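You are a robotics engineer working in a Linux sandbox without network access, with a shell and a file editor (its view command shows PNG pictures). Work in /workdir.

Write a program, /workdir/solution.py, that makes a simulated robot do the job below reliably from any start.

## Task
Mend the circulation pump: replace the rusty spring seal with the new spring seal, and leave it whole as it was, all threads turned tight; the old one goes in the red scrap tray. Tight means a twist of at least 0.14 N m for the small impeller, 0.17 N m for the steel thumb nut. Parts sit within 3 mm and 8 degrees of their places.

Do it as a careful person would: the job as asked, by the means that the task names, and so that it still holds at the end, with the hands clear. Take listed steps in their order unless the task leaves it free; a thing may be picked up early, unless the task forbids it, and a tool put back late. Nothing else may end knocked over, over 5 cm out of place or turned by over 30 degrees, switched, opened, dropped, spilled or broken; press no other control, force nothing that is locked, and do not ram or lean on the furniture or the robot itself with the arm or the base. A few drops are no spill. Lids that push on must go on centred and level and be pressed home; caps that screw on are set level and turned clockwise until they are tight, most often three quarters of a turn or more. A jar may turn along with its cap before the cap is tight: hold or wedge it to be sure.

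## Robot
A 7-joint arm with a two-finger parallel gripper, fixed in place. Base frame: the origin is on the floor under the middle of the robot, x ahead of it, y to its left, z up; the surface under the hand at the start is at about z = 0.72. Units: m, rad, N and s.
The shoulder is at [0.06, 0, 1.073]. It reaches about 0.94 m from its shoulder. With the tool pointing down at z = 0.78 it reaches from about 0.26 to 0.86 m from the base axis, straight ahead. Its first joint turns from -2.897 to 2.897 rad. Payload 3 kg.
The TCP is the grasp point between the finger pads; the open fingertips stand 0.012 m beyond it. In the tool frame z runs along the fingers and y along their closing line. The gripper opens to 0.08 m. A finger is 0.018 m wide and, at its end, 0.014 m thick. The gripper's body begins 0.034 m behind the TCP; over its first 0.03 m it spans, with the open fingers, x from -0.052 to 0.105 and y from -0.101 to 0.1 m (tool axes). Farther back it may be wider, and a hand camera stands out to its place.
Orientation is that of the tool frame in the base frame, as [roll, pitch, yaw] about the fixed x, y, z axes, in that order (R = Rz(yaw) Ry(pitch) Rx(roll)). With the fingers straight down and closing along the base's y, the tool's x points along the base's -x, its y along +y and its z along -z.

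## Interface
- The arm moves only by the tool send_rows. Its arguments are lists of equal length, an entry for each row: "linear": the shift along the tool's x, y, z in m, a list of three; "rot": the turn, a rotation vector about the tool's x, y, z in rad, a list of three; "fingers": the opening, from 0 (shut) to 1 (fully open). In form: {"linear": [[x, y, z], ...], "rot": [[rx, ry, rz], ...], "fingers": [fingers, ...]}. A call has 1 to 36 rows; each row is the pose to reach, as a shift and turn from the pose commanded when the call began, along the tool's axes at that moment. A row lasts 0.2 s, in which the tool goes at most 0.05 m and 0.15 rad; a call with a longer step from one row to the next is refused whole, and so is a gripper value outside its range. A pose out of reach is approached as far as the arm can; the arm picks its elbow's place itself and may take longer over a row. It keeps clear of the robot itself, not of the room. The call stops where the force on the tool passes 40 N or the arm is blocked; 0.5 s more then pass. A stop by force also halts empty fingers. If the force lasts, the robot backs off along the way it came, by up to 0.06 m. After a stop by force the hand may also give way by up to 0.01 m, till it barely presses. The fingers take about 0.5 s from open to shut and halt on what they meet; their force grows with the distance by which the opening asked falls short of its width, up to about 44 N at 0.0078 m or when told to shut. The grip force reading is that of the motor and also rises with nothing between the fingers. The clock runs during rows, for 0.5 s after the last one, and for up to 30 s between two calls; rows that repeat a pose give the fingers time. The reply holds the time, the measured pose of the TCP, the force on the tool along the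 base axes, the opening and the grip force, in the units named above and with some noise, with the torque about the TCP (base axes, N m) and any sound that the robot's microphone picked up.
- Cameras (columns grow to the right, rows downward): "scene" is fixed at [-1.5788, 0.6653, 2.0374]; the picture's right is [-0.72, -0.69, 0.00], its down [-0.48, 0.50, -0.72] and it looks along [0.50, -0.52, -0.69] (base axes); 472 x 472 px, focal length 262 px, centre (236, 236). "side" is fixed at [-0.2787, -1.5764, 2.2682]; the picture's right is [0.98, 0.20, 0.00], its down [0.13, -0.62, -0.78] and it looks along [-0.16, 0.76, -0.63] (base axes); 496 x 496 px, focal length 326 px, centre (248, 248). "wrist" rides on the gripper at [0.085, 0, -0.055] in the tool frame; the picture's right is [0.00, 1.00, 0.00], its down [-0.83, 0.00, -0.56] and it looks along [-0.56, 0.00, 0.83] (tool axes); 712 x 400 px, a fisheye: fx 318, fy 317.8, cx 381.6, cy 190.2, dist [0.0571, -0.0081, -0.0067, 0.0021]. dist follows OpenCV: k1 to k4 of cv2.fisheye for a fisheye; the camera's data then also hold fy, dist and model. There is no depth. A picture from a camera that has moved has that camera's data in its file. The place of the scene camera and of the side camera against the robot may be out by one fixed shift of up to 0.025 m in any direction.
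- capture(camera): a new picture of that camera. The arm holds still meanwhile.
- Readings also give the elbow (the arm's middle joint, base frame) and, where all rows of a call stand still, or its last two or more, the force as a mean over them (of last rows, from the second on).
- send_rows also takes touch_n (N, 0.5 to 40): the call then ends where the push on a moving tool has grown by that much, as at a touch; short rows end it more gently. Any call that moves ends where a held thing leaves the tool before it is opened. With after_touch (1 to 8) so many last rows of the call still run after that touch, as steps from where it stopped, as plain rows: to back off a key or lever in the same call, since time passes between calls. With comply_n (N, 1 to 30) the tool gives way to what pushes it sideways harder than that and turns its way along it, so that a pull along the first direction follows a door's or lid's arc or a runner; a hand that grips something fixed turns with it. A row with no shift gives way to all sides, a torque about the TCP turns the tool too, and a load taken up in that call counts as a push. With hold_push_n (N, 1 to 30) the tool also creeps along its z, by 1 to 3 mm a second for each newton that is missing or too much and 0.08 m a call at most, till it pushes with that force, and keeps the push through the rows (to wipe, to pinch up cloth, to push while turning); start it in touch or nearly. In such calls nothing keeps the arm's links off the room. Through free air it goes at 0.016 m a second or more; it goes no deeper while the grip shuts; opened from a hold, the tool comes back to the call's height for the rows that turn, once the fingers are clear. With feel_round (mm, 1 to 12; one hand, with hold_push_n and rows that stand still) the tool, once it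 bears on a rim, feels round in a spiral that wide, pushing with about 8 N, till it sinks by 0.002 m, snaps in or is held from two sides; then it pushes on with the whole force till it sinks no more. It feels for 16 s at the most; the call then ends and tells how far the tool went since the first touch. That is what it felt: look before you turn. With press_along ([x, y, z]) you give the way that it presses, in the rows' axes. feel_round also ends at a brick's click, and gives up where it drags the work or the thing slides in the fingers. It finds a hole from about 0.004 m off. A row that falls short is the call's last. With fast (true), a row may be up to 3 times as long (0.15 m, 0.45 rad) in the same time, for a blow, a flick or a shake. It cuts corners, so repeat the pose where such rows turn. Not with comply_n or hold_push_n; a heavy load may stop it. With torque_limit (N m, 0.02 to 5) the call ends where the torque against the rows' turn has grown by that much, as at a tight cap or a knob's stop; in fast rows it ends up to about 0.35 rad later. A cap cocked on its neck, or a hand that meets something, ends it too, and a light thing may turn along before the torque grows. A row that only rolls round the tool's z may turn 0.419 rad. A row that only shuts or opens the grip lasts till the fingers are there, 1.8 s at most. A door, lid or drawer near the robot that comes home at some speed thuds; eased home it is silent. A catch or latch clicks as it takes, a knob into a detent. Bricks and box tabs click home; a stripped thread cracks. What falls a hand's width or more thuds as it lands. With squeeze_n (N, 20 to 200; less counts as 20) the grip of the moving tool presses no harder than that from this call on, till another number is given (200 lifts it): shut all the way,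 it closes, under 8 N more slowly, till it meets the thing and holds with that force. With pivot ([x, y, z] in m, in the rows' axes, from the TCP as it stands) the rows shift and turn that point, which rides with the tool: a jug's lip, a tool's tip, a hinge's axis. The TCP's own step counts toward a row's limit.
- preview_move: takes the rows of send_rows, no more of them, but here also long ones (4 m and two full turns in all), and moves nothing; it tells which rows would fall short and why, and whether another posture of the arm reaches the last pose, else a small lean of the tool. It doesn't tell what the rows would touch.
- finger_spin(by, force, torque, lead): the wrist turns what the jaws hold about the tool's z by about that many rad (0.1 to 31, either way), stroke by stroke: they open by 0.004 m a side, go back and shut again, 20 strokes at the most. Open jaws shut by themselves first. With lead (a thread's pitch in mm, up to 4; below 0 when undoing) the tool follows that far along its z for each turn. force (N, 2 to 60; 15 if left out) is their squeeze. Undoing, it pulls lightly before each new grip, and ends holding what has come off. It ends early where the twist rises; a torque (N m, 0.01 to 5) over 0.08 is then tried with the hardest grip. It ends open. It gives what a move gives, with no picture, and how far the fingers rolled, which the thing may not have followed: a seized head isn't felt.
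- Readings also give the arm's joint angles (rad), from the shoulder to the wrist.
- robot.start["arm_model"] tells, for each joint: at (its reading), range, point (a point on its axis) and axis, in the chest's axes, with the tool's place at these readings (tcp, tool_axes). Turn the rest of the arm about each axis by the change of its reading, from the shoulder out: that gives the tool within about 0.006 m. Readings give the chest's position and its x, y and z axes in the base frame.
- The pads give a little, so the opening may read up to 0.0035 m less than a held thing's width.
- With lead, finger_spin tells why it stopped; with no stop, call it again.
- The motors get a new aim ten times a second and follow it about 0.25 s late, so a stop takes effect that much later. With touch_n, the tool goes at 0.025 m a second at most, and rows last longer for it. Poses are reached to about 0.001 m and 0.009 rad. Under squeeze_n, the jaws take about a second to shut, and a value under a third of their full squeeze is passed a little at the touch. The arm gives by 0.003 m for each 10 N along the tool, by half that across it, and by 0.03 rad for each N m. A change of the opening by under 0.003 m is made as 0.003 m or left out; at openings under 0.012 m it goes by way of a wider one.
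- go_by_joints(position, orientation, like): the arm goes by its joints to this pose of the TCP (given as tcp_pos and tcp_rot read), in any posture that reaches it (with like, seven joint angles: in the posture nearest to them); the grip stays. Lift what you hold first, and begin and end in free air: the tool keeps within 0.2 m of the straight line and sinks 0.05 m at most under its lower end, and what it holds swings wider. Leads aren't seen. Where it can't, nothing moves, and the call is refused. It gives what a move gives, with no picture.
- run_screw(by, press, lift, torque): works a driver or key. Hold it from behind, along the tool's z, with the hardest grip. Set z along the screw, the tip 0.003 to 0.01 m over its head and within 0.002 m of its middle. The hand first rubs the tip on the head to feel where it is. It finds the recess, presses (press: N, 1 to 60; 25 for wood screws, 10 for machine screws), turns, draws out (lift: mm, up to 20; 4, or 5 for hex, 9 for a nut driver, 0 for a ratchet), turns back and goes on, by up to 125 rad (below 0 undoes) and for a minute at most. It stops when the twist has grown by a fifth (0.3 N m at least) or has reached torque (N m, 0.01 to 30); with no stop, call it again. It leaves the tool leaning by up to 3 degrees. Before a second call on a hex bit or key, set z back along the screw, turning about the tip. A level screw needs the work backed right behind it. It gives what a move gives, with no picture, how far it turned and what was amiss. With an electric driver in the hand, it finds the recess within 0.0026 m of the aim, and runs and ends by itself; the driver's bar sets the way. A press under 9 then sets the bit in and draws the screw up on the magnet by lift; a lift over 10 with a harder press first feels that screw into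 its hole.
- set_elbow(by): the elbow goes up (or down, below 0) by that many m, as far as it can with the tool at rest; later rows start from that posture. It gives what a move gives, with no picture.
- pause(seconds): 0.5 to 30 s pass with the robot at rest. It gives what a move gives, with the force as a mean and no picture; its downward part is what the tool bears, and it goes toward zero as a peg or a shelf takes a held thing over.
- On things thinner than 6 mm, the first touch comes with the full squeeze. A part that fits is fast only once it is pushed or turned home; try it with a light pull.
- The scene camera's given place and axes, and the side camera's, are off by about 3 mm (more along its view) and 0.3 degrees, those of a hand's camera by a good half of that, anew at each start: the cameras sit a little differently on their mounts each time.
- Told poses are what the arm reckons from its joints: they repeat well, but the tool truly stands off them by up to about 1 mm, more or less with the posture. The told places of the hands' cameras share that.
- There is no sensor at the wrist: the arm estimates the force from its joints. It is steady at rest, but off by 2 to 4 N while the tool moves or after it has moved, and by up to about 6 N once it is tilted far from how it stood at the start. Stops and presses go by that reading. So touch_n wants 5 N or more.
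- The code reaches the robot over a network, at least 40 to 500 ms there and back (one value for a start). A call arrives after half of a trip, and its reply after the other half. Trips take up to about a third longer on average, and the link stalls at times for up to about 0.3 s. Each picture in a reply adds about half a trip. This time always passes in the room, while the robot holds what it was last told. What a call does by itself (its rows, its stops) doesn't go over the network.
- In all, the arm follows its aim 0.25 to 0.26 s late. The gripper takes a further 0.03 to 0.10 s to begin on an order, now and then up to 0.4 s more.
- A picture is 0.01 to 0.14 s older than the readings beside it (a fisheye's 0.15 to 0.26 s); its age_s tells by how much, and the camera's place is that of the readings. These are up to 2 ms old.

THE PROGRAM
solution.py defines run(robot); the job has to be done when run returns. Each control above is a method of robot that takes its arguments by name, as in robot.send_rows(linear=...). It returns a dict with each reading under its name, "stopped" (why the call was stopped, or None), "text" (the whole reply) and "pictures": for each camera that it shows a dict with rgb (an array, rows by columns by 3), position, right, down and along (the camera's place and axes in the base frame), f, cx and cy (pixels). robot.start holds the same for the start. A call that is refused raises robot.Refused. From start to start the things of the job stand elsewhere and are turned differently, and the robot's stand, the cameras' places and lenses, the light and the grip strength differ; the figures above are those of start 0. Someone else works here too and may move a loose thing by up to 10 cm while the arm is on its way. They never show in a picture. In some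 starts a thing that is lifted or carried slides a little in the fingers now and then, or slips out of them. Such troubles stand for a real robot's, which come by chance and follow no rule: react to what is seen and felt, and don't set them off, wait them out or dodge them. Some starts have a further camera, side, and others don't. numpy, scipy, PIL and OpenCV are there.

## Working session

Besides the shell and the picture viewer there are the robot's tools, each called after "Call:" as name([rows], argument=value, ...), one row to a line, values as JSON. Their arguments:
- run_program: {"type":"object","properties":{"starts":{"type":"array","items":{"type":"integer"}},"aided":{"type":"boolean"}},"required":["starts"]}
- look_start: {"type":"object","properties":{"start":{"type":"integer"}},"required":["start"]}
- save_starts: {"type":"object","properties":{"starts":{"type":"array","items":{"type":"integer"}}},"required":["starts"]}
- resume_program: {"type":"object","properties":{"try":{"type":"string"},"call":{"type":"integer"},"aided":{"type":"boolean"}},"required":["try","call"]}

Start 0 reads:
time_s: 0.0
tcp_pos: [0.4118, 0.3181, 1.0722]
tcp_rot: [-3.142, 0.002, 3.139]
wrist_force: [0.0, 0.0, 0.0]
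ft_torque: [0.0, 0.0, 0.0]
width: 0.0801
grip_force: 0.0
joint angles: [0.735, -0.218, 0.002, 2.311, 0.0, 1.047, 0.738]
elbow: [0.0691, 0.008, 1.3991]
chest position: [-0.0, 0.0001, 1.0729]
chest axes: [[1.0, 0.0, 0.0], [0.0, 1.0, 0.0], [0.0, 0.0, 1.0]]
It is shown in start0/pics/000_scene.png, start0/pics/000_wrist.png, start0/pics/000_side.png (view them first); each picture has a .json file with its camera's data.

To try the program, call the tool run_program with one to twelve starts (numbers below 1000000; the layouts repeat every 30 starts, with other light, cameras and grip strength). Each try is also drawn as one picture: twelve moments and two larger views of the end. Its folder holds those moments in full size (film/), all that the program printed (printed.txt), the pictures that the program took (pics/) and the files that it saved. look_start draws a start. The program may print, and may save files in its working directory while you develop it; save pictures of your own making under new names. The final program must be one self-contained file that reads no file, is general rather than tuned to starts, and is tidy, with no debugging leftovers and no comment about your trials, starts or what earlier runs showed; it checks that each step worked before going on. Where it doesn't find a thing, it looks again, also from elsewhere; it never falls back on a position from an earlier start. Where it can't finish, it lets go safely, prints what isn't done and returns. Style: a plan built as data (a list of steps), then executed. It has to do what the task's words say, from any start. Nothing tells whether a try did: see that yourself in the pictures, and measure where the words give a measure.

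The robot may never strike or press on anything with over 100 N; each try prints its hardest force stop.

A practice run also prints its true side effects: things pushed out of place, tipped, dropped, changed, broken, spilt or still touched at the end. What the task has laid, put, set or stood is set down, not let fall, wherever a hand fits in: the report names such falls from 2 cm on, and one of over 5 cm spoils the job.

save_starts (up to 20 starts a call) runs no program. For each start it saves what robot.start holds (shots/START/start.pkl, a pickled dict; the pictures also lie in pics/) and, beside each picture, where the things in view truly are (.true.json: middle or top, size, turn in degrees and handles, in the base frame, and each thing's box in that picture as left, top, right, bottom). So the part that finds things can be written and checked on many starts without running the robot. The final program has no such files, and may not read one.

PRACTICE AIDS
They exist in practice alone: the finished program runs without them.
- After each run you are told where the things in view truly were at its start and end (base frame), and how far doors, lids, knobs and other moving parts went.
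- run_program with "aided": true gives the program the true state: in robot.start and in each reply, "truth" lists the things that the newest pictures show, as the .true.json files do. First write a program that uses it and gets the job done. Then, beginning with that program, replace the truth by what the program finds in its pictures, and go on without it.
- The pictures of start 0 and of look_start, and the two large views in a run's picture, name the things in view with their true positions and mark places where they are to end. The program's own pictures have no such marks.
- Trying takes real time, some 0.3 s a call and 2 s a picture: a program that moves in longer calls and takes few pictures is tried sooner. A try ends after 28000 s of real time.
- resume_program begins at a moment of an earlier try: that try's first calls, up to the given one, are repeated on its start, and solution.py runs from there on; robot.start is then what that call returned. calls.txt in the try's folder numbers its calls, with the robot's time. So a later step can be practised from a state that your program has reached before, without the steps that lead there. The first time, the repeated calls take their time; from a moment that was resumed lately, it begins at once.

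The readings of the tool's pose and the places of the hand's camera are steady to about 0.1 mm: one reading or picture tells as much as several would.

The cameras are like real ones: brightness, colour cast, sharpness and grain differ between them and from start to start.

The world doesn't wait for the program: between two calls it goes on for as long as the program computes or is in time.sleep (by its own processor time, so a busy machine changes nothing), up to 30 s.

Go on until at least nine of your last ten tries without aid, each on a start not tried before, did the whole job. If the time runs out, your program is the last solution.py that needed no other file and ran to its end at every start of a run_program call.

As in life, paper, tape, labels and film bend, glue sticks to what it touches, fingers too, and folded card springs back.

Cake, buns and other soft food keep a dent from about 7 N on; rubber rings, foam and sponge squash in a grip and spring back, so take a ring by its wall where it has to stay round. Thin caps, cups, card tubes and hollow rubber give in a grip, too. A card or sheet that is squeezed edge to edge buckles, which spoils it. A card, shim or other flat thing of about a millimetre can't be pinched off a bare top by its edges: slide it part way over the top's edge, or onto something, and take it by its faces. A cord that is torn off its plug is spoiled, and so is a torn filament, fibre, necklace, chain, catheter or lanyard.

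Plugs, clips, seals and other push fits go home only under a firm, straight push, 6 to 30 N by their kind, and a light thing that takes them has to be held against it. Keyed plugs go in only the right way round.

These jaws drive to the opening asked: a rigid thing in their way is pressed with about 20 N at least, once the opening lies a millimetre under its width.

```bash
cd /workdir; ls -laR . | head -50; cat start0/pics/*.json; nproc; free -g; python3 -c "import cv2, numpy, scipy, sys; print(cv2.__version__, numpy.__version__, scipy.__version__, sys.version)"; pip list 2>/dev/null
```

```text
.:
total 16
drwxr-xr-x  4 agent agent 4096 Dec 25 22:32 .
drwxr-xr-x 22 root  root  4096 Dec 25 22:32 ..
drwxr-xr-x  2 agent agent 4096 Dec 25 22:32 pics
drwxr-xr-x  3 agent agent 4096 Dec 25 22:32 start0

./pics:
total 8
drwxr-xr-x 2 agent agent 4096 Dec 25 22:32 .
drwxr-xr-x 4 agent agent 4096 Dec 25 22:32 ..

./start0:
total 12
drwxr-xr-x 3 agent agent 4096 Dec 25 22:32 .
drwxr-xr-x 4 agent agent 4096 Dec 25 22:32 ..
drwxr-xr-x 2 agent agent 4096 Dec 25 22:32 pics

./start0/pics:
total 1168
drwxr-xr-x 2 agent agent   4096 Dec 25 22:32 .
drwxr-xr-x 3 agent agent   4096 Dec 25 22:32 ..
-rw-r--r-- 1 agent agent    196 Jan  1  1970 000_scene.json
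-rw-r--r-- 1 agent agent 348298 Jan  1  1970 000_scene.png
-rw-r--r-- 1 agent agent    198 Jan  1  1970 000_side.json
-rw-r--r-- 1 agent agent 442418 Jan  1  1970 000_side.png
-rw-r--r-- 1 agent agent    271 Jan  1  1970 000_wrist.json
-rw-r--r-- 1 agent agent 376278 Jan  1  1970 000_wrist.png
{"position": [-1.5788, 0.6653, 2.0374], "right": [-0.7197, -0.6943, 0.0], "down": [-0.48, 0.4975, -0.7225], "along": [0.5017, -0.52, -0.6914], "f": 261.9, "cx": 236.0, "cy": 236.0, "age_s": 0.131}{"position": [-0.2787, -1.5764, 2.2682], "right": [0.9796, 0.2007, 0.0], "down": [0.1261, -0.6153, -0.7781], "along": [-0.1562, 0.7623, -0.6281], "f": 325.7, "cx": 248.0, "cy": 248.0, "age_s": 0.11}{"position": [0.3267, 0.3185, 1.1267], "right": [-0.0003, 1.0, 0.0006], "down": [0.8265, -0.0001, 0.563], "along": [0.563, 0.0007, -0.8265], "f": 318.0, "cx": 381.6, "cy": 190.2, "fy": 317.8, "dist": [0.0571, -0.0081, -0.0067, 0.0021], "model": "fisheye", "age_s": 0.233}2
               total        used        free      shared  buff/cache   available
Mem:               3           0           3           0           0           3
Swap:              0           0           0
4.12.0 2.3.5 1.16.1 3.13.15 (main, Aug  5 2026, 12:25:43) [GCC 15.3.0]
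```

View /workdir/start0/pics/000_scene.png

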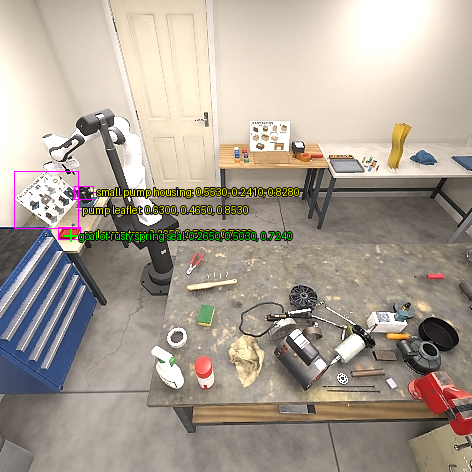

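View /workdir/start0/pics/000_wrist.png

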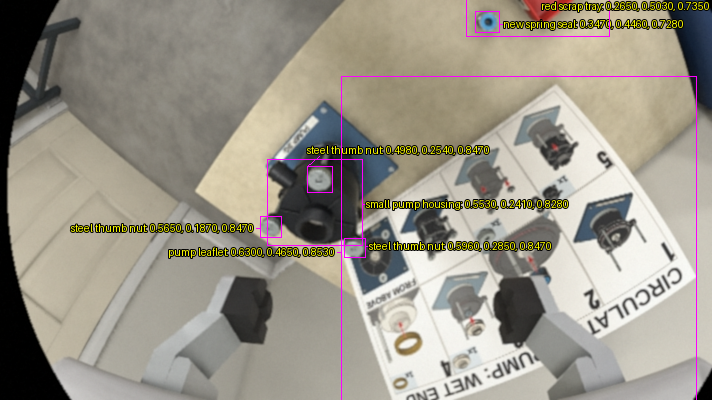

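View /workdir/start0/pics/000_side.png

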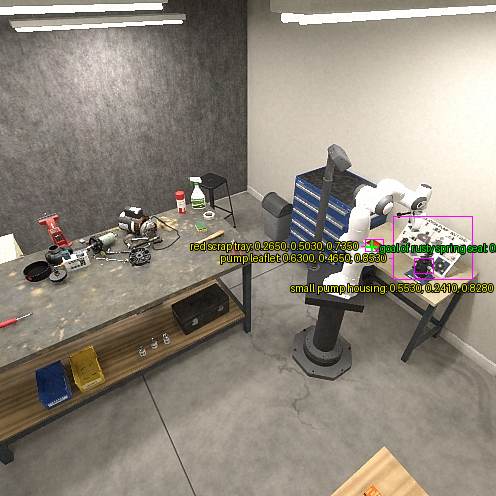

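Call:
save_starts(starts=[0,1,2,3,4,5,6,7,8,9,10,11,12,13,14,15,16,17,18,19])

```text
shots/0: start.pkl, pics/000_scene.true.json, pics/000_wrist.true.json, pics/000_side.true.json
shots/1: start.pkl, pics/000_scene.true.json, pics/000_wrist.true.json, pics/000_side.true.json
shots/2: start.pkl, pics/000_scene.true.json, pics/000_wrist.true.json, pics/000_side.true.json
shots/3: start.pkl, pics/000_scene.true.json, pics/000_wrist.true.json, pics/000_side.true.json
shots/4: start.pkl, pics/000_scene.true.json, pics/000_wrist.true.json, pics/000_side.true.json
shots/5: start.pkl, pics/000_scene.true.json, pics/000_wrist.true.json, pics/000_side.true.json
shots/6: start.pkl, pics/000_scene.true.json, pics/000_wrist.true.json, pics/000_side.true.json
shots/7: start.pkl, pics/000_scene.true.json, pics/000_wrist.true.json, pics/000_side.true.json
shots/8: start.pkl, pics/000_scene.true.json, pics/000_wrist.true.json, pics/000_side.true.json
shots/9: start.pkl, pics/000_scene.true.json, pics/000_wrist.true.json, pics/000_side.true.json
shots/10: start.pkl, pics/000_scene.true.json, pics/000_wrist.true.json, pics/000_side.true.json
shots/11: start.pkl, pics/000_scene.true.json, pics/000_wrist.true.json, pics/000_side.true.json
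shots/12: start.pkl, pics/000_scene.true.json, pics/000_wrist.true.json, pics/000_side.true.json
shots/13: start.pkl, pics/000_scene.true.json, pics/000_wrist.true.json, pics/000_side.true.json
shots/14: start.pkl, pics/000_scene.true.json, pics/000_wrist.true.json, pics/000_side.true.json
shots/15: start.pkl, pics/000_scene.true.json, pics/000_wrist.true.json, pics/000_side.true.json
shots/16: start.pkl, pics/000_scene.true.json, pics/000_wrist.true.json, pics/000_side.true.json
shots/17: start.pkl, pics/000_scene.true.json, pics/000_wrist.true.json, pics/000_side.true.json
shots/18: start.pkl, pics/000_scene.true.json, pics/000_wrist.true.json, pics/000_side.true.json
shots/19: start.pkl, pics/000_scene.true.json, pics/000_wrist.true.json, pics/000_side.true.json
```

```bash
cd /workdir; ls shots/0/pics; for f in shots/0/pics/*.true.json; do echo $f; python3 -m json.tool --compact $f; done; python3 -c "
import pickle
s=pickle.load(open('shots/0/start.pkl','rb'))
for k,v in s.items():
    if k=='pictures':
        for c,p in v.items(): print(c,{a:(b if a!='rgb' else b.shape) for a,b in p.items()})
    else: print(k,v)
"
```

```text
000_scene.json
000_scene.png
000_scene.true.json
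000_side.json
000_side.png
000_side.true.json
000_wrist.json
000_wrist.png
000_wrist.true.json
shots/0/pics/000_scene.true.json
{"time_s":0.0,"things":[{"name":"new spring seal","centre":[0.347,0.446,0.728],"size":[0.023,0.023,0.016],"yaw":7.0,"tilt":0,"foot_top_z":[0.72,0.736]},{"name":"small pump housing","centre":[0.553,0.241,0.828],"size":[0.113,0.141,0.08],"yaw":-45.0,"tilt":0,"foot_top_z":[0.788,0.868],"box":[74,186,93,199]},{"name":"steel thumb nut","centre":[0.596,0.285,0.847],"size":[0.025,0.025,0.013],"yaw":-45.0,"tilt":0,"foot_top_z":[0.841,0.854]},{"name":"steel thumb nut","centre":[0.498,0.254,0.847],"size":[0.025,0.025,0.013],"yaw":-45.0,"tilt":0,"foot_top_z":[0.841,0.854]},{"name":"steel thumb nut","centre":[0.565,0.187,0.847],"size":[0.025,0.025,0.013],"yaw":-45.0,"tilt":0,"foot_top_z":[0.841,0.854]},{"name":"red scrap tray","top":[0.265,0.503,0.724],"size":[0.11,0.09],"yaw":46.0},{"name":"pump leaflet","centre":[0.63,0.465,0.853],"size":[0.42,0.193,0.265],"yaw":-49.0,"tilt":0,"foot_top_z":[0.72,0.985],"box":[14,171,78,228]},{"name":"red scrap tray","centre":[0.265,0.503,0.735],"size":[0.12,0.1,0.03],"yaw":46.0,"tilt":0,"foot_top_z":[0.72,0.75],"box":[58,227,80,239]}]}
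shots/0/pics/000_side.true.json
{"time_s":0.0,"things":[{"name":"new spring seal","centre":[0.347,0.446,0.728],"size":[0.023,0.023,0.016],"yaw":7.0,"tilt":0,"foot_top_z":[0.72,0.736]},{"name":"small pump housing","centre":[0.553,0.241,0.828],"size":[0.113,0.141,0.08],"yaw":-45.0,"tilt":0,"foot_top_z":[0.788,0.868],"box":[414,258,433,273]},{"name":"steel thumb nut","centre":[0.596,0.285,0.847],"size":[0.025,0.025,0.013],"yaw":-45.0,"tilt":0,"foot_top_z":[0.841,0.854]},{"name":"steel thumb nut","centre":[0.498,0.254,0.847],"size":[0.025,0.025,0.013],"yaw":-45.0,"tilt":0,"foot_top_z":[0.841,0.854]},{"name":"steel thumb nut","centre":[0.565,0.187,0.847],"size":[0.025,0.025,0.013],"yaw":-45.0,"tilt":0,"foot_top_z":[0.841,0.854]},{"name":"red scrap tray","top":[0.265,0.503,0.724],"size":[0.11,0.09],"yaw":46.0},{"name":"pump leaflet","centre":[0.63,0.465,0.853],"size":[0.42,0.193,0.265],"yaw":-49.0,"tilt":0,"foot_top_z":[0.72,0.985],"box":[393,216,472,279]},{"name":"red scrap tray","centre":[0.265,0.503,0.735],"size":[0.12,0.1,0.03],"yaw":46.0,"tilt":0,"foot_top_z":[0.72,0.75],"box":[365,239,383,251]}]}
shots/0/pics/000_wrist.true.json
{"time_s":0.0,"things":[{"name":"new spring seal","centre":[0.347,0.446,0.728],"size":[0.023,0.023,0.016],"yaw":7.0,"tilt":0,"foot_top_z":[0.72,0.736],"box":[475,11,499,32]},{"name":"small pump housing","centre":[0.553,0.241,0.828],"size":[0.113,0.141,0.08],"yaw":-45.0,"tilt":0,"foot_top_z":[0.788,0.868],"box":[267,159,362,245]},{"name":"steel thumb nut","centre":[0.596,0.285,0.847],"size":[0.025,0.025,0.013],"yaw":-45.0,"tilt":0,"foot_top_z":[0.841,0.854],"box":[344,238,365,257]},{"name":"steel thumb nut","centre":[0.498,0.254,0.847],"size":[0.025,0.025,0.013],"yaw":-45.0,"tilt":0,"foot_top_z":[0.841,0.854],"box":[307,166,332,192]},{"name":"steel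 thumb nut","centre":[0.565,0.187,0.847],"size":[0.025,0.025,0.013],"yaw":-45.0,"tilt":0,"foot_top_z":[0.841,0.854],"box":[260,216,281,237]},{"name":"red scrap tray","top":[0.265,0.503,0.724],"size":[0.11,0.09],"yaw":46.0},{"name":"pump leaflet","centre":[0.63,0.465,0.853],"size":[0.42,0.193,0.265],"yaw":-49.0,"tilt":0,"foot_top_z":[0.72,0.985],"box":[341,76,696,414]},{"name":"red scrap tray","centre":[0.265,0.503,0.735],"size":[0.12,0.1,0.03],"yaw":46.0,"tilt":0,"foot_top_z":[0.72,0.75],"box":[466,-112,609,36]}]}
stopped None
text time_s: 0.0
tcp_pos: [0.4118, 0.3181, 1.0722]
tcp_rot: [-3.142, 0.002, 3.139]
wrist_force: [0.0, 0.0, 0.0]
ft_torque: [0.0, 0.0, 0.0]
width: 0.0801
grip_force: 0.0
joint angles: [0.735, -0.218, 0.002, 2.311, 0.0, 1.047, 0.738]
elbow: [0.0691, 0.008, 1.3991]
chest position: [-0.0, 0.0001, 1.0729]
chest axes: [[1.0, 0.0, 0.0], [0.0, 1.0, 0.0], [0.0, 0.0, 1.0]]
time_s 0.0
tcp_pos [0.4118, 0.3181, 1.0722]
tcp_rot [-3.142, 0.002, 3.139]
wrist_force [0.0, 0.0, 0.0]
ft_torque [0.0, 0.0, 0.0]
width 0.0801
grip_force 0.0
joint angles [0.735, -0.218, 0.002, 2.311, 0.0, 1.047, 0.738]
elbow [0.0691, 0.008, 1.3991]
chest position [-0.0, 0.0001, 1.0729]
chest axes [[1.0, 0.0, 0.0], [0.0, 1.0, 0.0], [0.0, 0.0, 1.0]]
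scene {'position': array([-1.5788,  0.6653,  2.0374]), 'right': array([-0.7197, -0.6943,  0.    ]), 'down': array([-0.48  ,  0.4975, -0.7225]), 'along': array([ 0.5017, -0.52  , -0.6914]), 'f': 261.9, 'cx': 236.0, 'cy': 236.0, 'age_s': 0.131, 'rgb': (472, 472, 3)}
wrist {'position': array([0.3267, 0.3185, 1.1267]), 'right': array([-3.e-04,  1.e+00,  6.e-04]), 'down': array([ 8.265e-01, -1.000e-04,  5.630e-01]), 'along': array([ 5.630e-01,  7.000e-04, -8.265e-01]), 'f': 318.0, 'cx': 381.6, 'cy': 190.2, 'fy': 317.8, 'dist': array([ 0.0571, -0.0081, -0.0067,  0.0021]), 'model': 'fisheye', 'age_s': 0.233, 'rgb': (400, 712, 3)}
side {'position': array([-0.2787, -1.5764,  2.2682]), 'right': array([0.9796, 0.2007, 0.    ]), 'down': array([ 0.1261, -0.6153, -0.7781]), 'along': array([-0.1562,  0.7623, -0.6281]), 'f': 325.7, 'cx': 248.0, 'cy': 248.0, 'age_s': 0.11, 'rgb': (496, 496, 3)}
arm_model {'at': [0.73461, -0.21747, 0.00122, 2.31116, -0.00052, 1.0472, 0.73758], 'range': [[-2.86234, 2.86234], [-1.72788, 1.72788], [-2.86234, 2.86234], [0.10472, 3.03687], [-2.86234, 2.86234], [-0.57596, 3.12414], [-3.64774, 2.07694]], 'point': [[0.06, 0.0, 0.0], [0.06, 0.0, 0.0], [0.0094, -0.0457, 0.3086], [0.0691, 0.0084, 0.3264], [0.3463, 0.2593, 0.2061], [0.3463, 0.2593, 0.2061], [0.4116, 0.3183, 0.0991]], 'axis': [[0.0, 0.0, 1.0], [-0.6703, 0.7421, 0.0], [-0.1601, -0.1446, 0.9764], [-0.6711, 0.7413, -0.0003], [0.6424, 0.5813, -0.4994], [-0.6713, 0.7412, -0.0007], [0.001, -0.0001, -1.0]], 'slides': [False, False, False, False, False, False, False], 'tcp': [0.4117, 0.3183, -0.0009], 'tool_axes': [[-1.0, 0.0015, -0.001], [0.0015, 1.0, -0.0001], [0.001, -0.0001, -1.0]]}
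```

Call:
save_starts(starts=[20,21,22,23,24,25,26,27,28,29])

```text
shots/20: start.pkl, pics/000_scene.true.json, pics/000_wrist.true.json, pics/000_side.true.json
shots/21: start.pkl, pics/000_scene.true.json, pics/000_wrist.true.json, pics/000_side.true.json
shots/22: start.pkl, pics/000_scene.true.json, pics/000_wrist.true.json, pics/000_side.true.json
shots/23: start.pkl, pics/000_scene.true.json, pics/000_wrist.true.json, pics/000_side.true.json
shots/24: start.pkl, pics/000_scene.true.json, pics/000_wrist.true.json, pics/000_side.true.json
shots/25: start.pkl, pics/000_scene.true.json, pics/000_wrist.true.json, pics/000_side.true.json
shots/26: start.pkl, pics/000_scene.true.json, pics/000_wrist.true.json, pics/000_side.true.json
shots/27: start.pkl, pics/000_scene.true.json, pics/000_wrist.true.json, pics/000_side.true.json
shots/28: start.pkl, pics/000_scene.true.json, pics/000_wrist.true.json, pics/000_side.true.json
shots/29: start.pkl, pics/000_scene.true.json, pics/000_wrist.true.json, pics/000_side.true.json
```

```bash
cd /workdir; cat > summ.py <<'E'
import json,pickle,glob
import numpy as np
for i in range(30):
    s=pickle.load(open(f'shots/{i}/start.pkl','rb'))
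    print('==',i,s['tcp_pos'],s['tcp_rot'],list(s['pictures']),s['chest position'], s['pictures']['wrist']['f'],s['pictures']['wrist']['rgb'].shape)
    seen=set()
    for f in glob.glob(f'shots/{i}/pics/*.true.json'):
        for t in json.load(open(f))['things']:
            k=(t['name'],tuple(t.get('centre',t.get('top'))))
            if k in seen or 'top' in t: continue
            seen.add(k)
            print('   ',t['name'],t['centre'],t['size'],t['yaw'])
E
python3 summ.py
```

```text
== 0 [0.4118, 0.3181, 1.0722] [-3.142, 0.002, 3.139] ['scene', 'wrist', 'side'] [-0.0, 0.0001, 1.0729] 318.0 (400, 712, 3)
    new spring seal [0.347, 0.446, 0.728] [0.023, 0.023, 0.016] 7.0
    small pump housing [0.553, 0.241, 0.828] [0.113, 0.141, 0.08] -45.0
    steel thumb nut [0.596, 0.285, 0.847] [0.025, 0.025, 0.013] -45.0
    steel thumb nut [0.498, 0.254, 0.847] [0.025, 0.025, 0.013] -45.0
    steel thumb nut [0.565, 0.187, 0.847] [0.025, 0.025, 0.013] -45.0
    pump leaflet [0.63, 0.465, 0.853] [0.42, 0.193, 0.265] -49.0
    red scrap tray [0.265, 0.503, 0.735] [0.12, 0.1, 0.03] 46.0
== 1 [0.3531, 0.3328, 1.1174] [3.142, 0.0, -3.141] ['scene', 'wrist', 'side'] [0.0, 0.0, 1.0731] 318.0 (400, 712, 3)
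    new spring seal [0.299, 0.527, 0.728] [0.023, 0.023, 0.016] 41.0
    small pump housing [0.517, 0.418, 0.828] [0.113, 0.141, 0.08] -45.0
    steel thumb nut [0.561, 0.462, 0.847] [0.025, 0.025, 0.013] -45.0
    steel thumb nut [0.463, 0.431, 0.847] [0.025, 0.025, 0.013] -45.0
    steel thumb nut [0.53, 0.364, 0.847] [0.025, 0.025, 0.013] -45.0
== 2 [0.4407, 0.2277, 1.1194] [-3.14, 0.002, -3.136] ['scene', 'wrist', 'side'] [-0.0001, 0.0001, 1.073] 318.0 (400, 712, 3)
    new spring seal [0.537, 0.525, 0.728] [0.023, 0.023, 0.016] 135.0
    small pump housing [0.623, 0.453, 0.828] [0.113, 0.141, 0.08] -45.0
    small impeller [0.626, 0.456, 0.823] [0.056, 0.056, 0.031] -45.0
    steel thumb nut [0.667, 0.497, 0.847] [0.025, 0.025, 0.013] -45.0
    steel thumb nut [0.569, 0.466, 0.847] [0.025, 0.025, 0.013] -45.0
    steel thumb nut [0.636, 0.399, 0.847] [0.025, 0.025, 0.013] -45.0
== 3 [0.4402, 0.2036, 1.0738] [-3.142, 0.0, -3.141] ['scene', 'wrist', 'side'] [-0.0002, -0.0001, 1.0729] 318.0 (400, 712, 3)
    new spring seal [0.538, 0.588, 0.728] [0.023, 0.023, 0.016] -74.0
    small pump housing [0.588, 0.418, 0.828] [0.113, 0.141, 0.08] -45.0
    steel thumb nut [0.632, 0.462, 0.847] [0.025, 0.025, 0.013] -45.0
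    steel thumb nut [0.533, 0.431, 0.847] [0.025, 0.025, 0.013] -45.0
    steel thumb nut [0.601, 0.363, 0.847] [0.025, 0.025, 0.013] -45.0
== 4 [0.4879, 0.2635, 1.1082] [-3.141, 0.0, 3.141] ['scene', 'wrist', 'side'] [-0.0001, -0.0001, 1.0729] 318.0 (400, 712, 3)
    new spring seal [0.423, 0.546, 0.728] [0.023, 0.023, 0.016] -180.0
    small pump housing [0.588, 0.418, 0.828] [0.113, 0.141, 0.08] -45.0
    small impeller [0.59, 0.421, 0.823] [0.056, 0.056, 0.031] -45.0
    steel thumb nut [0.631, 0.462, 0.847] [0.025, 0.025, 0.013] -45.0
    steel thumb nut [0.533, 0.431, 0.847] [0.025, 0.025, 0.013] -45.0
    steel thumb nut [0.601, 0.364, 0.847] [0.025, 0.025, 0.013] -45.0
== 5 [0.3928, -0.0007, 1.0889] [-3.142, 0.0, 3.141] ['scene', 'wrist', 'side'] [-0.0, -0.0001, 1.0729] 318.0 (400, 712, 3)
    new spring seal [0.513, 0.387, 0.728] [0.023, 0.023, 0.016] -92.0
    small pump housing [0.623, 0.241, 0.828] [0.113, 0.141, 0.08] -45.0
    steel thumb nut [0.667, 0.285, 0.847] [0.025, 0.025, 0.013] -45.0
    steel thumb nut [0.569, 0.254, 0.847] [0.025, 0.025, 0.013] -45.0
    steel thumb nut [0.636, 0.187, 0.847] [0.025, 0.025, 0.013] -45.0
== 6 [0.1663, 0.5053, 1.0527] [-3.141, 0.0, -3.141] ['scene', 'wrist', 'side'] [0.0001, -0.0001, 1.0731] 318.0 (400, 712, 3)
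    new spring seal [0.338, 0.415, 0.728] [0.023, 0.023, 0.016] 102.0
    small pump housing [0.553, 0.312, 0.828] [0.113, 0.141, 0.08] -45.0
    small impeller [0.555, 0.315, 0.823] [0.056, 0.056, 0.031] -45.0
    steel thumb nut [0.596, 0.356, 0.847] [0.025, 0.025, 0.013] -45.0
    steel thumb nut [0.498, 0.325, 0.847] [0.025, 0.025, 0.013] -45.0
    steel thumb nut [0.565, 0.258, 0.847] [0.025, 0.025, 0.013] -45.0
    red scrap tray [0.468, 0.492, 0.735] [0.12, 0.1, 0.03] 118.0
== 7 [0.2792, 0.3242, 1.1158] [-3.142, 0.0, 3.14] ['scene', 'wrist', 'side'] [0.0003, 0.0001, 1.0729] 318.0 (400, 712, 3)
    new spring seal [0.623, 0.509, 0.728] [0.023, 0.023, 0.016] -28.0
    small pump housing [0.623, 0.312, 0.828] [0.113, 0.141, 0.08] -45.0
    steel thumb nut [0.667, 0.356, 0.847] [0.025, 0.025, 0.013] -45.0
    steel thumb nut [0.569, 0.325, 0.847] [0.025, 0.025, 0.013] -45.0
    steel thumb nut [0.636, 0.258, 0.847] [0.025, 0.025, 0.013] -45.0
    red scrap tray [0.482, 0.412, 0.735] [0.12, 0.1, 0.03] -15.0
== 8 [0.3539, 0.2402, 1.1196] [-3.141, 0.0, -3.141] ['scene', 'wrist', 'side'] [-0.0, 0.0, 1.0729] 318.0 (400, 712, 3)
    new spring seal [0.518, 0.608, 0.728] [0.023, 0.023, 0.016] 128.0
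    small pump housing [0.588, 0.418, 0.828] [0.113, 0.141, 0.08] -45.0
    steel thumb nut [0.632, 0.462, 0.847] [0.025, 0.025, 0.013] -45.0
    steel thumb nut [0.533, 0.431, 0.847] [0.025, 0.025, 0.013] -45.0
    steel thumb nut [0.601, 0.363, 0.847] [0.025, 0.025, 0.013] -45.0
== 9 [0.3878, 0.1358, 1.1178] [-3.14, -0.002, 3.142] ['scene', 'wrist', 'side'] [0.0, 0.0, 1.073] 318.0 (400, 712, 3)
    new spring seal [0.502, 0.605, 0.728] [0.023, 0.023, 0.016] 160.0
    small pump housing [0.588, 0.418, 0.828] [0.113, 0.141, 0.08] -45.0
    steel thumb nut [0.631, 0.462, 0.847] [0.025, 0.025, 0.013] -45.0
    steel thumb nut [0.533, 0.431, 0.847] [0.025, 0.025, 0.013] -45.0
    steel thumb nut [0.601, 0.364, 0.847] [0.025, 0.025, 0.013] -45.0
== 10 [0.4639, 0.0815, 1.1068] [-3.142, 0.0, -3.142] ['scene', 'wrist', 'side'] [-0.0001, 0.0001, 1.073] 318.0 (400, 712, 3)
    new spring seal [0.367, 0.522, 0.728] [0.023, 0.023, 0.016] 87.0
    small pump housing [0.482, 0.383, 0.828] [0.113, 0.141, 0.08] -45.0
    steel thumb nut [0.525, 0.426, 0.847] [0.025, 0.025, 0.013] -45.0
    steel thumb nut [0.427, 0.395, 0.847] [0.025, 0.025, 0.013] -45.0
    steel thumb nut [0.495, 0.328, 0.847] [0.025, 0.025, 0.013] -45.0
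== 11 [0.2881, 0.4798, 1.1213] [3.141, 0.0, 3.14] ['scene', 'wrist', 'side'] [0.0, 0.0001, 1.073] 318.0 (400, 712, 3)
    new spring seal [0.368, 0.42, 0.728] [0.023, 0.023, 0.016] -12.0
    small pump housing [0.553, 0.383, 0.828] [0.113, 0.141, 0.08] -45.0
    steel thumb nut [0.596, 0.426, 0.847] [0.025, 0.025, 0.013] -45.0
    steel thumb nut [0.498, 0.395, 0.847] [0.025, 0.025, 0.013] -45.0
    steel thumb nut [0.565, 0.328, 0.847] [0.025, 0.025, 0.013] -45.0
    red scrap tray [0.393, 0.615, 0.735] [0.12, 0.1, 0.03] -40.0
== 12 [0.3632, 0.3217, 1.0936] [3.141, 0.0, -3.141] ['scene', 'wrist', 'side'] [-0.0, 0.0, 1.0731] 318.0 (400, 712, 3)
    new spring seal [0.609, 0.498, 0.728] [0.023, 0.023, 0.016] 111.0
    small pump housing [0.623, 0.312, 0.828] [0.113, 0.141, 0.08] -45.0
    steel thumb nut [0.667, 0.356, 0.847] [0.025, 0.025, 0.013] -45.0
    steel thumb nut [0.569, 0.325, 0.847] [0.025, 0.025, 0.013] -45.0
    steel thumb nut [0.636, 0.258, 0.847] [0.025, 0.025, 0.013] -45.0
== 13 [0.081, 0.45, 1.1498] [-3.141, 0.0, -3.141] ['scene', 'wrist', 'side'] [0.0, -0.0001, 1.073] 318.0 (400, 712, 3)
    new spring seal [0.606, 0.527, 0.728] [0.023, 0.023, 0.016] 63.0
    small pump housing [0.623, 0.383, 0.828] [0.113, 0.141, 0.08] -45.0
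    steel thumb nut [0.667, 0.426, 0.847] [0.025, 0.025, 0.013] -45.0
    steel thumb nut [0.569, 0.395, 0.847] [0.025, 0.025, 0.013] -45.0
    steel thumb nut [0.636, 0.328, 0.847] [0.025, 0.025, 0.013] -45.0
== 14 [0.4148, 0.2519, 1.0698] [-3.142, 0.0, -3.14] ['scene', 'wrist', 'side'] [0.0001, 0.0002, 1.0728] 318.0 (400, 712, 3)
    new spring seal [0.133, 0.667, 0.728] [0.023, 0.023, 0.016] -94.0
    small pump housing [0.22, 0.562, 0.828] [0.113, 0.141, 0.08] 0.0
    small impeller [0.22, 0.565, 0.823] [0.056, 0.056, 0.031] 0.0
    steel thumb nut [0.22, 0.623, 0.847] [0.025, 0.025, 0.013] 0.0
    steel thumb nut [0.172, 0.532, 0.847] [0.025, 0.025, 0.013] 0.0
    steel thumb nut [0.267, 0.532, 0.847] [0.025, 0.025, 0.013] 0.0
== 15 [0.0839, 0.4368, 1.0704] [3.14, 0.0, 3.142] ['scene', 'wrist', 'side'] [0.0002, 0.0001, 1.0729] 318.0 (400, 712, 3)
    new spring seal [0.444, 0.358, 0.728] [0.023, 0.023, 0.016] 125.0
    small pump housing [0.553, 0.312, 0.828] [0.113, 0.141, 0.08] -45.0
    steel thumb nut [0.596, 0.356, 0.847] [0.025, 0.025, 0.013] -45.0
    steel thumb nut [0.498, 0.325, 0.847] [0.025, 0.025, 0.013] -45.0
    steel thumb nut [0.565, 0.258, 0.847] [0.025, 0.025, 0.013] -45.0
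== 16 [0.5143, 0.2188, 1.0938] [3.142, 0.0, -3.141] ['scene', 'wrist', 'side'] [-0.0001, -0.0, 1.0731] 318.0 (400, 712, 3)
    new spring seal [0.475, 0.538, 0.728] [0.023, 0.023, 0.016] 49.0
    small pump housing [0.659, 0.418, 0.828] [0.113, 0.141, 0.08] -45.0
    steel thumb nut [0.702, 0.462, 0.847] [0.025, 0.025, 0.013] -45.0
    steel thumb nut [0.604, 0.431, 0.847] [0.025, 0.025, 0.013] -45.0
    steel thumb nut [0.671, 0.363, 0.847] [0.025, 0.025, 0.013] -45.0
== 17 [0.4971, -0.1129, 1.1296] [3.141, 0.0, -3.141] ['scene', 'wrist', 'side'] [-0.0001, -0.0, 1.0729] 318.0 (400, 712, 3)
    new spring seal [0.551, 0.473, 0.728] [0.023, 0.023, 0.016] 119.0
    small pump housing [0.588, 0.277, 0.828] [0.113, 0.141, 0.08] -45.0
    steel thumb nut [0.632, 0.32, 0.847] [0.025, 0.025, 0.013] -45.0
    steel thumb nut [0.533, 0.289, 0.847] [0.025, 0.025, 0.013] -45.0
    steel thumb nut [0.601, 0.222, 0.847] [0.025, 0.025, 0.013] -45.0
== 18 [0.3679, 0.2901, 1.049] [3.142, 0.0, 3.141] ['scene', 'wrist', 'side'] [-0.0001, 0.0001, 1.073] 318.0 (400, 712, 3)
    new spring seal [0.36, 0.473, 0.728] [0.023, 0.023, 0.016] -115.0
    small pump housing [0.553, 0.383, 0.828] [0.113, 0.141, 0.08] -45.0
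    steel thumb nut [0.596, 0.426, 0.847] [0.025, 0.025, 0.013] -45.0
    steel thumb nut [0.498, 0.395, 0.847] [0.025, 0.025, 0.013] -45.0
    steel thumb nut [0.565, 0.328, 0.847] [0.025, 0.025, 0.013] -45.0
== 19 [0.3747, 0.0112, 1.1342] [3.142, -0.002, 3.142] ['scene', 'wrist', 'side'] [0.0, -0.0001, 1.0731] 318.0 (400, 712, 3)
    new spring seal [0.386, 0.36, 0.728] [0.023, 0.023, 0.016] -136.0
    small pump housing [0.588, 0.277, 0.828] [0.113, 0.141, 0.08] -45.0
    small impeller [0.59, 0.279, 0.823] [0.056, 0.056, 0.031] -45.0
    steel thumb nut [0.632, 0.32, 0.847] [0.025, 0.025, 0.013] -45.0
    steel thumb nut [0.533, 0.289, 0.847] [0.025, 0.025, 0.013] -45.0
    steel thumb nut [0.601, 0.222, 0.847] [0.025, 0.025, 0.013] -45.0
== 20 [0.4053, 0.1592, 1.0763] [3.142, 0.0, -3.142] ['scene', 'wrist', 'side'] [0.0, 0.0001, 1.073] 318.0 (400, 712, 3)
    new spring seal [0.366, 0.478, 0.728] [0.023, 0.023, 0.016] 20.0
    small pump housing [0.623, 0.312, 0.828] [0.113, 0.141, 0.08] -45.0
    steel thumb nut [0.569, 0.325, 0.847] [0.025, 0.025, 0.013] -45.0
    steel thumb nut [0.636, 0.258, 0.847] [0.025, 0.025, 0.013] -45.0
== 21 [0.1214, 0.3656, 1.1427] [3.141, 0.0, 3.141] ['scene', 'wrist', 'side'] [0.0001, 0.0, 1.0728] 318.0 (400, 712, 3)
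    new spring seal [0.517, 0.46, 0.728] [0.023, 0.023, 0.016] 151.0
    small pump housing [0.588, 0.277, 0.828] [0.113, 0.141, 0.08] -45.0
    steel thumb nut [0.632, 0.32, 0.847] [0.025, 0.025, 0.013] -45.0
    steel thumb nut [0.533, 0.289, 0.847] [0.025, 0.025, 0.013] -45.0
    steel thumb nut [0.601, 0.222, 0.847] [0.025, 0.025, 0.013] -45.0
== 22 [0.4675, -0.1107, 1.1225] [3.141, 0.0, -3.141] ['scene', 'wrist', 'side'] [0.0001, 0.0001, 1.073] 318.0 (400, 712, 3)
    new spring seal [0.43, 0.404, 0.728] [0.023, 0.023, 0.016] 98.0
    small pump housing [0.588, 0.277, 0.828] [0.113, 0.141, 0.08] -45.0
    steel thumb nut [0.632, 0.32, 0.847] [0.025, 0.025, 0.013] -45.0
    steel thumb nut [0.533, 0.289, 0.847] [0.025, 0.025, 0.013] -45.0
    steel thumb nut [0.601, 0.222, 0.847] [0.025, 0.025, 0.013] -45.0
== 23 [0.4819, 0.0092, 1.1304] [-3.142, 0.001, 3.142] ['scene', 'wrist', 'side'] [0.0001, 0.0, 1.0729] 318.0 (400, 712, 3)
    new spring seal [0.193, 0.602, 0.728] [0.023, 0.023, 0.016] -154.0
    small pump housing [0.517, 0.418, 0.828] [0.113, 0.141, 0.08] -45.0
    small impeller [0.52, 0.421, 0.823] [0.056, 0.056, 0.031] -45.0
    steel thumb nut [0.561, 0.462, 0.847] [0.025, 0.025, 0.013] -45.0
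    steel thumb nut [0.463, 0.431, 0.847] [0.025, 0.025, 0.013] -45.0
    steel thumb nut [0.53, 0.364, 0.847] [0.025, 0.025, 0.013] -45.0
== 24 [0.3954, 0.0337, 1.1485] [3.14, 0.0, 3.14] ['scene', 'wrist', 'side'] [0.0001, -0.0001, 1.073] 318.0 (400, 712, 3)
    new spring seal [0.408, 0.409, 0.728] [0.023, 0.023, 0.016] 59.0
    small pump housing [0.588, 0.277, 0.828] [0.113, 0.141, 0.08] -45.0
    steel thumb nut [0.632, 0.32, 0.847] [0.025, 0.025, 0.013] -45.0
    steel thumb nut [0.533, 0.289, 0.847] [0.025, 0.025, 0.013] -45.0
    steel thumb nut [0.601, 0.222, 0.847] [0.025, 0.025, 0.013] -45.0
== 25 [0.3765, 0.4147, 1.0549] [-3.141, 0.0, 3.141] ['scene', 'wrist', 'side'] [0.0001, -0.0001, 1.0731] 318.0 (400, 712, 3)
    new spring seal [0.387, 0.51, 0.728] [0.023, 0.023, 0.016] -124.0
    small pump housing [0.553, 0.454, 0.828] [0.113, 0.141, 0.08] -45.0
    steel thumb nut [0.596, 0.497, 0.847] [0.025, 0.025, 0.013] -45.0
    steel thumb nut [0.498, 0.466, 0.847] [0.025, 0.025, 0.013] -45.0
    steel thumb nut [0.565, 0.399, 0.847] [0.025, 0.025, 0.013] -45.0
    red scrap tray [0.417, 0.665, 0.735] [0.12, 0.1, 0.03] -78.0
== 26 [0.5234, 0.1897, 1.1527] [-3.142, 0.0, -3.141] ['scene', 'wrist', 'side'] [-0.0001, 0.0, 1.0731] 318.0 (400, 712, 3)
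    new spring seal [0.65, 0.306, 0.728] [0.023, 0.023, 0.016] -51.0
    small pump housing [0.588, 0.206, 0.828] [0.113, 0.141, 0.08] -45.0
    small impeller [0.59, 0.209, 0.823] [0.056, 0.056, 0.031] -45.0
    steel thumb nut [0.631, 0.25, 0.847] [0.025, 0.025, 0.013] -45.0
    steel thumb nut [0.533, 0.219, 0.847] [0.025, 0.025, 0.013] -45.0
    steel thumb nut [0.601, 0.151, 0.847] [0.025, 0.025, 0.013] -45.0
== 27 [0.1726, 0.3521, 1.0927] [-3.142, 0.0, 3.141] ['scene', 'wrist', 'side'] [0.0, -0.0001, 1.0731] 318.0 (400, 712, 3)
    new spring seal [0.373, 0.549, 0.728] [0.023, 0.023, 0.016] 97.0
    small pump housing [0.659, 0.348, 0.828] [0.113, 0.141, 0.08] -45.0
    steel thumb nut [0.702, 0.391, 0.847] [0.025, 0.025, 0.013] -45.0
    steel thumb nut [0.604, 0.36, 0.847] [0.025, 0.025, 0.013] -45.0
    steel thumb nut [0.671, 0.293, 0.847] [0.025, 0.025, 0.013] -45.0
== 28 [0.3862, 0.1388, 1.118] [-3.14, 0.0, -3.142] ['scene', 'wrist', 'side'] [-0.0, 0.0, 1.073] 318.0 (400, 712, 3)
    new spring seal [0.335, 0.514, 0.728] [0.023, 0.023, 0.016] -156.0
    small pump housing [0.482, 0.312, 0.828] [0.113, 0.141, 0.08] -45.0
    small impeller [0.484, 0.315, 0.823] [0.056, 0.056, 0.031] -45.0
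    steel thumb nut [0.525, 0.356, 0.847] [0.025, 0.025, 0.013] -45.0
    steel thumb nut [0.427, 0.325, 0.847] [0.025, 0.025, 0.013] -45.0
    steel thumb nut [0.494, 0.258, 0.847] [0.025, 0.025, 0.013] -45.0
== 29 [0.4416, -0.0012, 1.1438] [-3.141, 0.0, 3.141] ['scene', 'wrist', 'side'] [-0.0, -0.0, 1.0731] 318.0 (400, 712, 3)
    new spring seal [0.487, 0.293, 0.728] [0.023, 0.023, 0.016] -153.0
    small pump housing [0.623, 0.241, 0.828] [0.113, 0.141, 0.08] -45.0
    steel thumb nut [0.667, 0.285, 0.847] [0.025, 0.025, 0.013] -45.0
    steel thumb nut [0.569, 0.254, 0.847] [0.025, 0.025, 0.013] -45.0
    steel thumb nut [0.636, 0.187, 0.847] [0.025, 0.025, 0.013] -45.0
```

```bash
cd /workdir; mkdir -p v; python3 -c "
import pickle,numpy as np,cv2
for k in range(3):
  ims=[]
  for i in range(k*10,k*10+10):
    s=pickle.load(open(f'shots/{i}/start.pkl','rb'))
    im=s['pictures']['wrist']['rgb'][:,:,::-1].copy()
    cv2.putText(im,str(i),(10,30),0,1,(0,255,0),2)
    ims.append(im)
  ims+= [ims[0]*0]*2
  cv2.imwrite(f'v/m{k}.png',np.vstack([np.hstack(ims[j:j+3]) for j in range(0,12,3)]))
"
```

```text
(no output)
```

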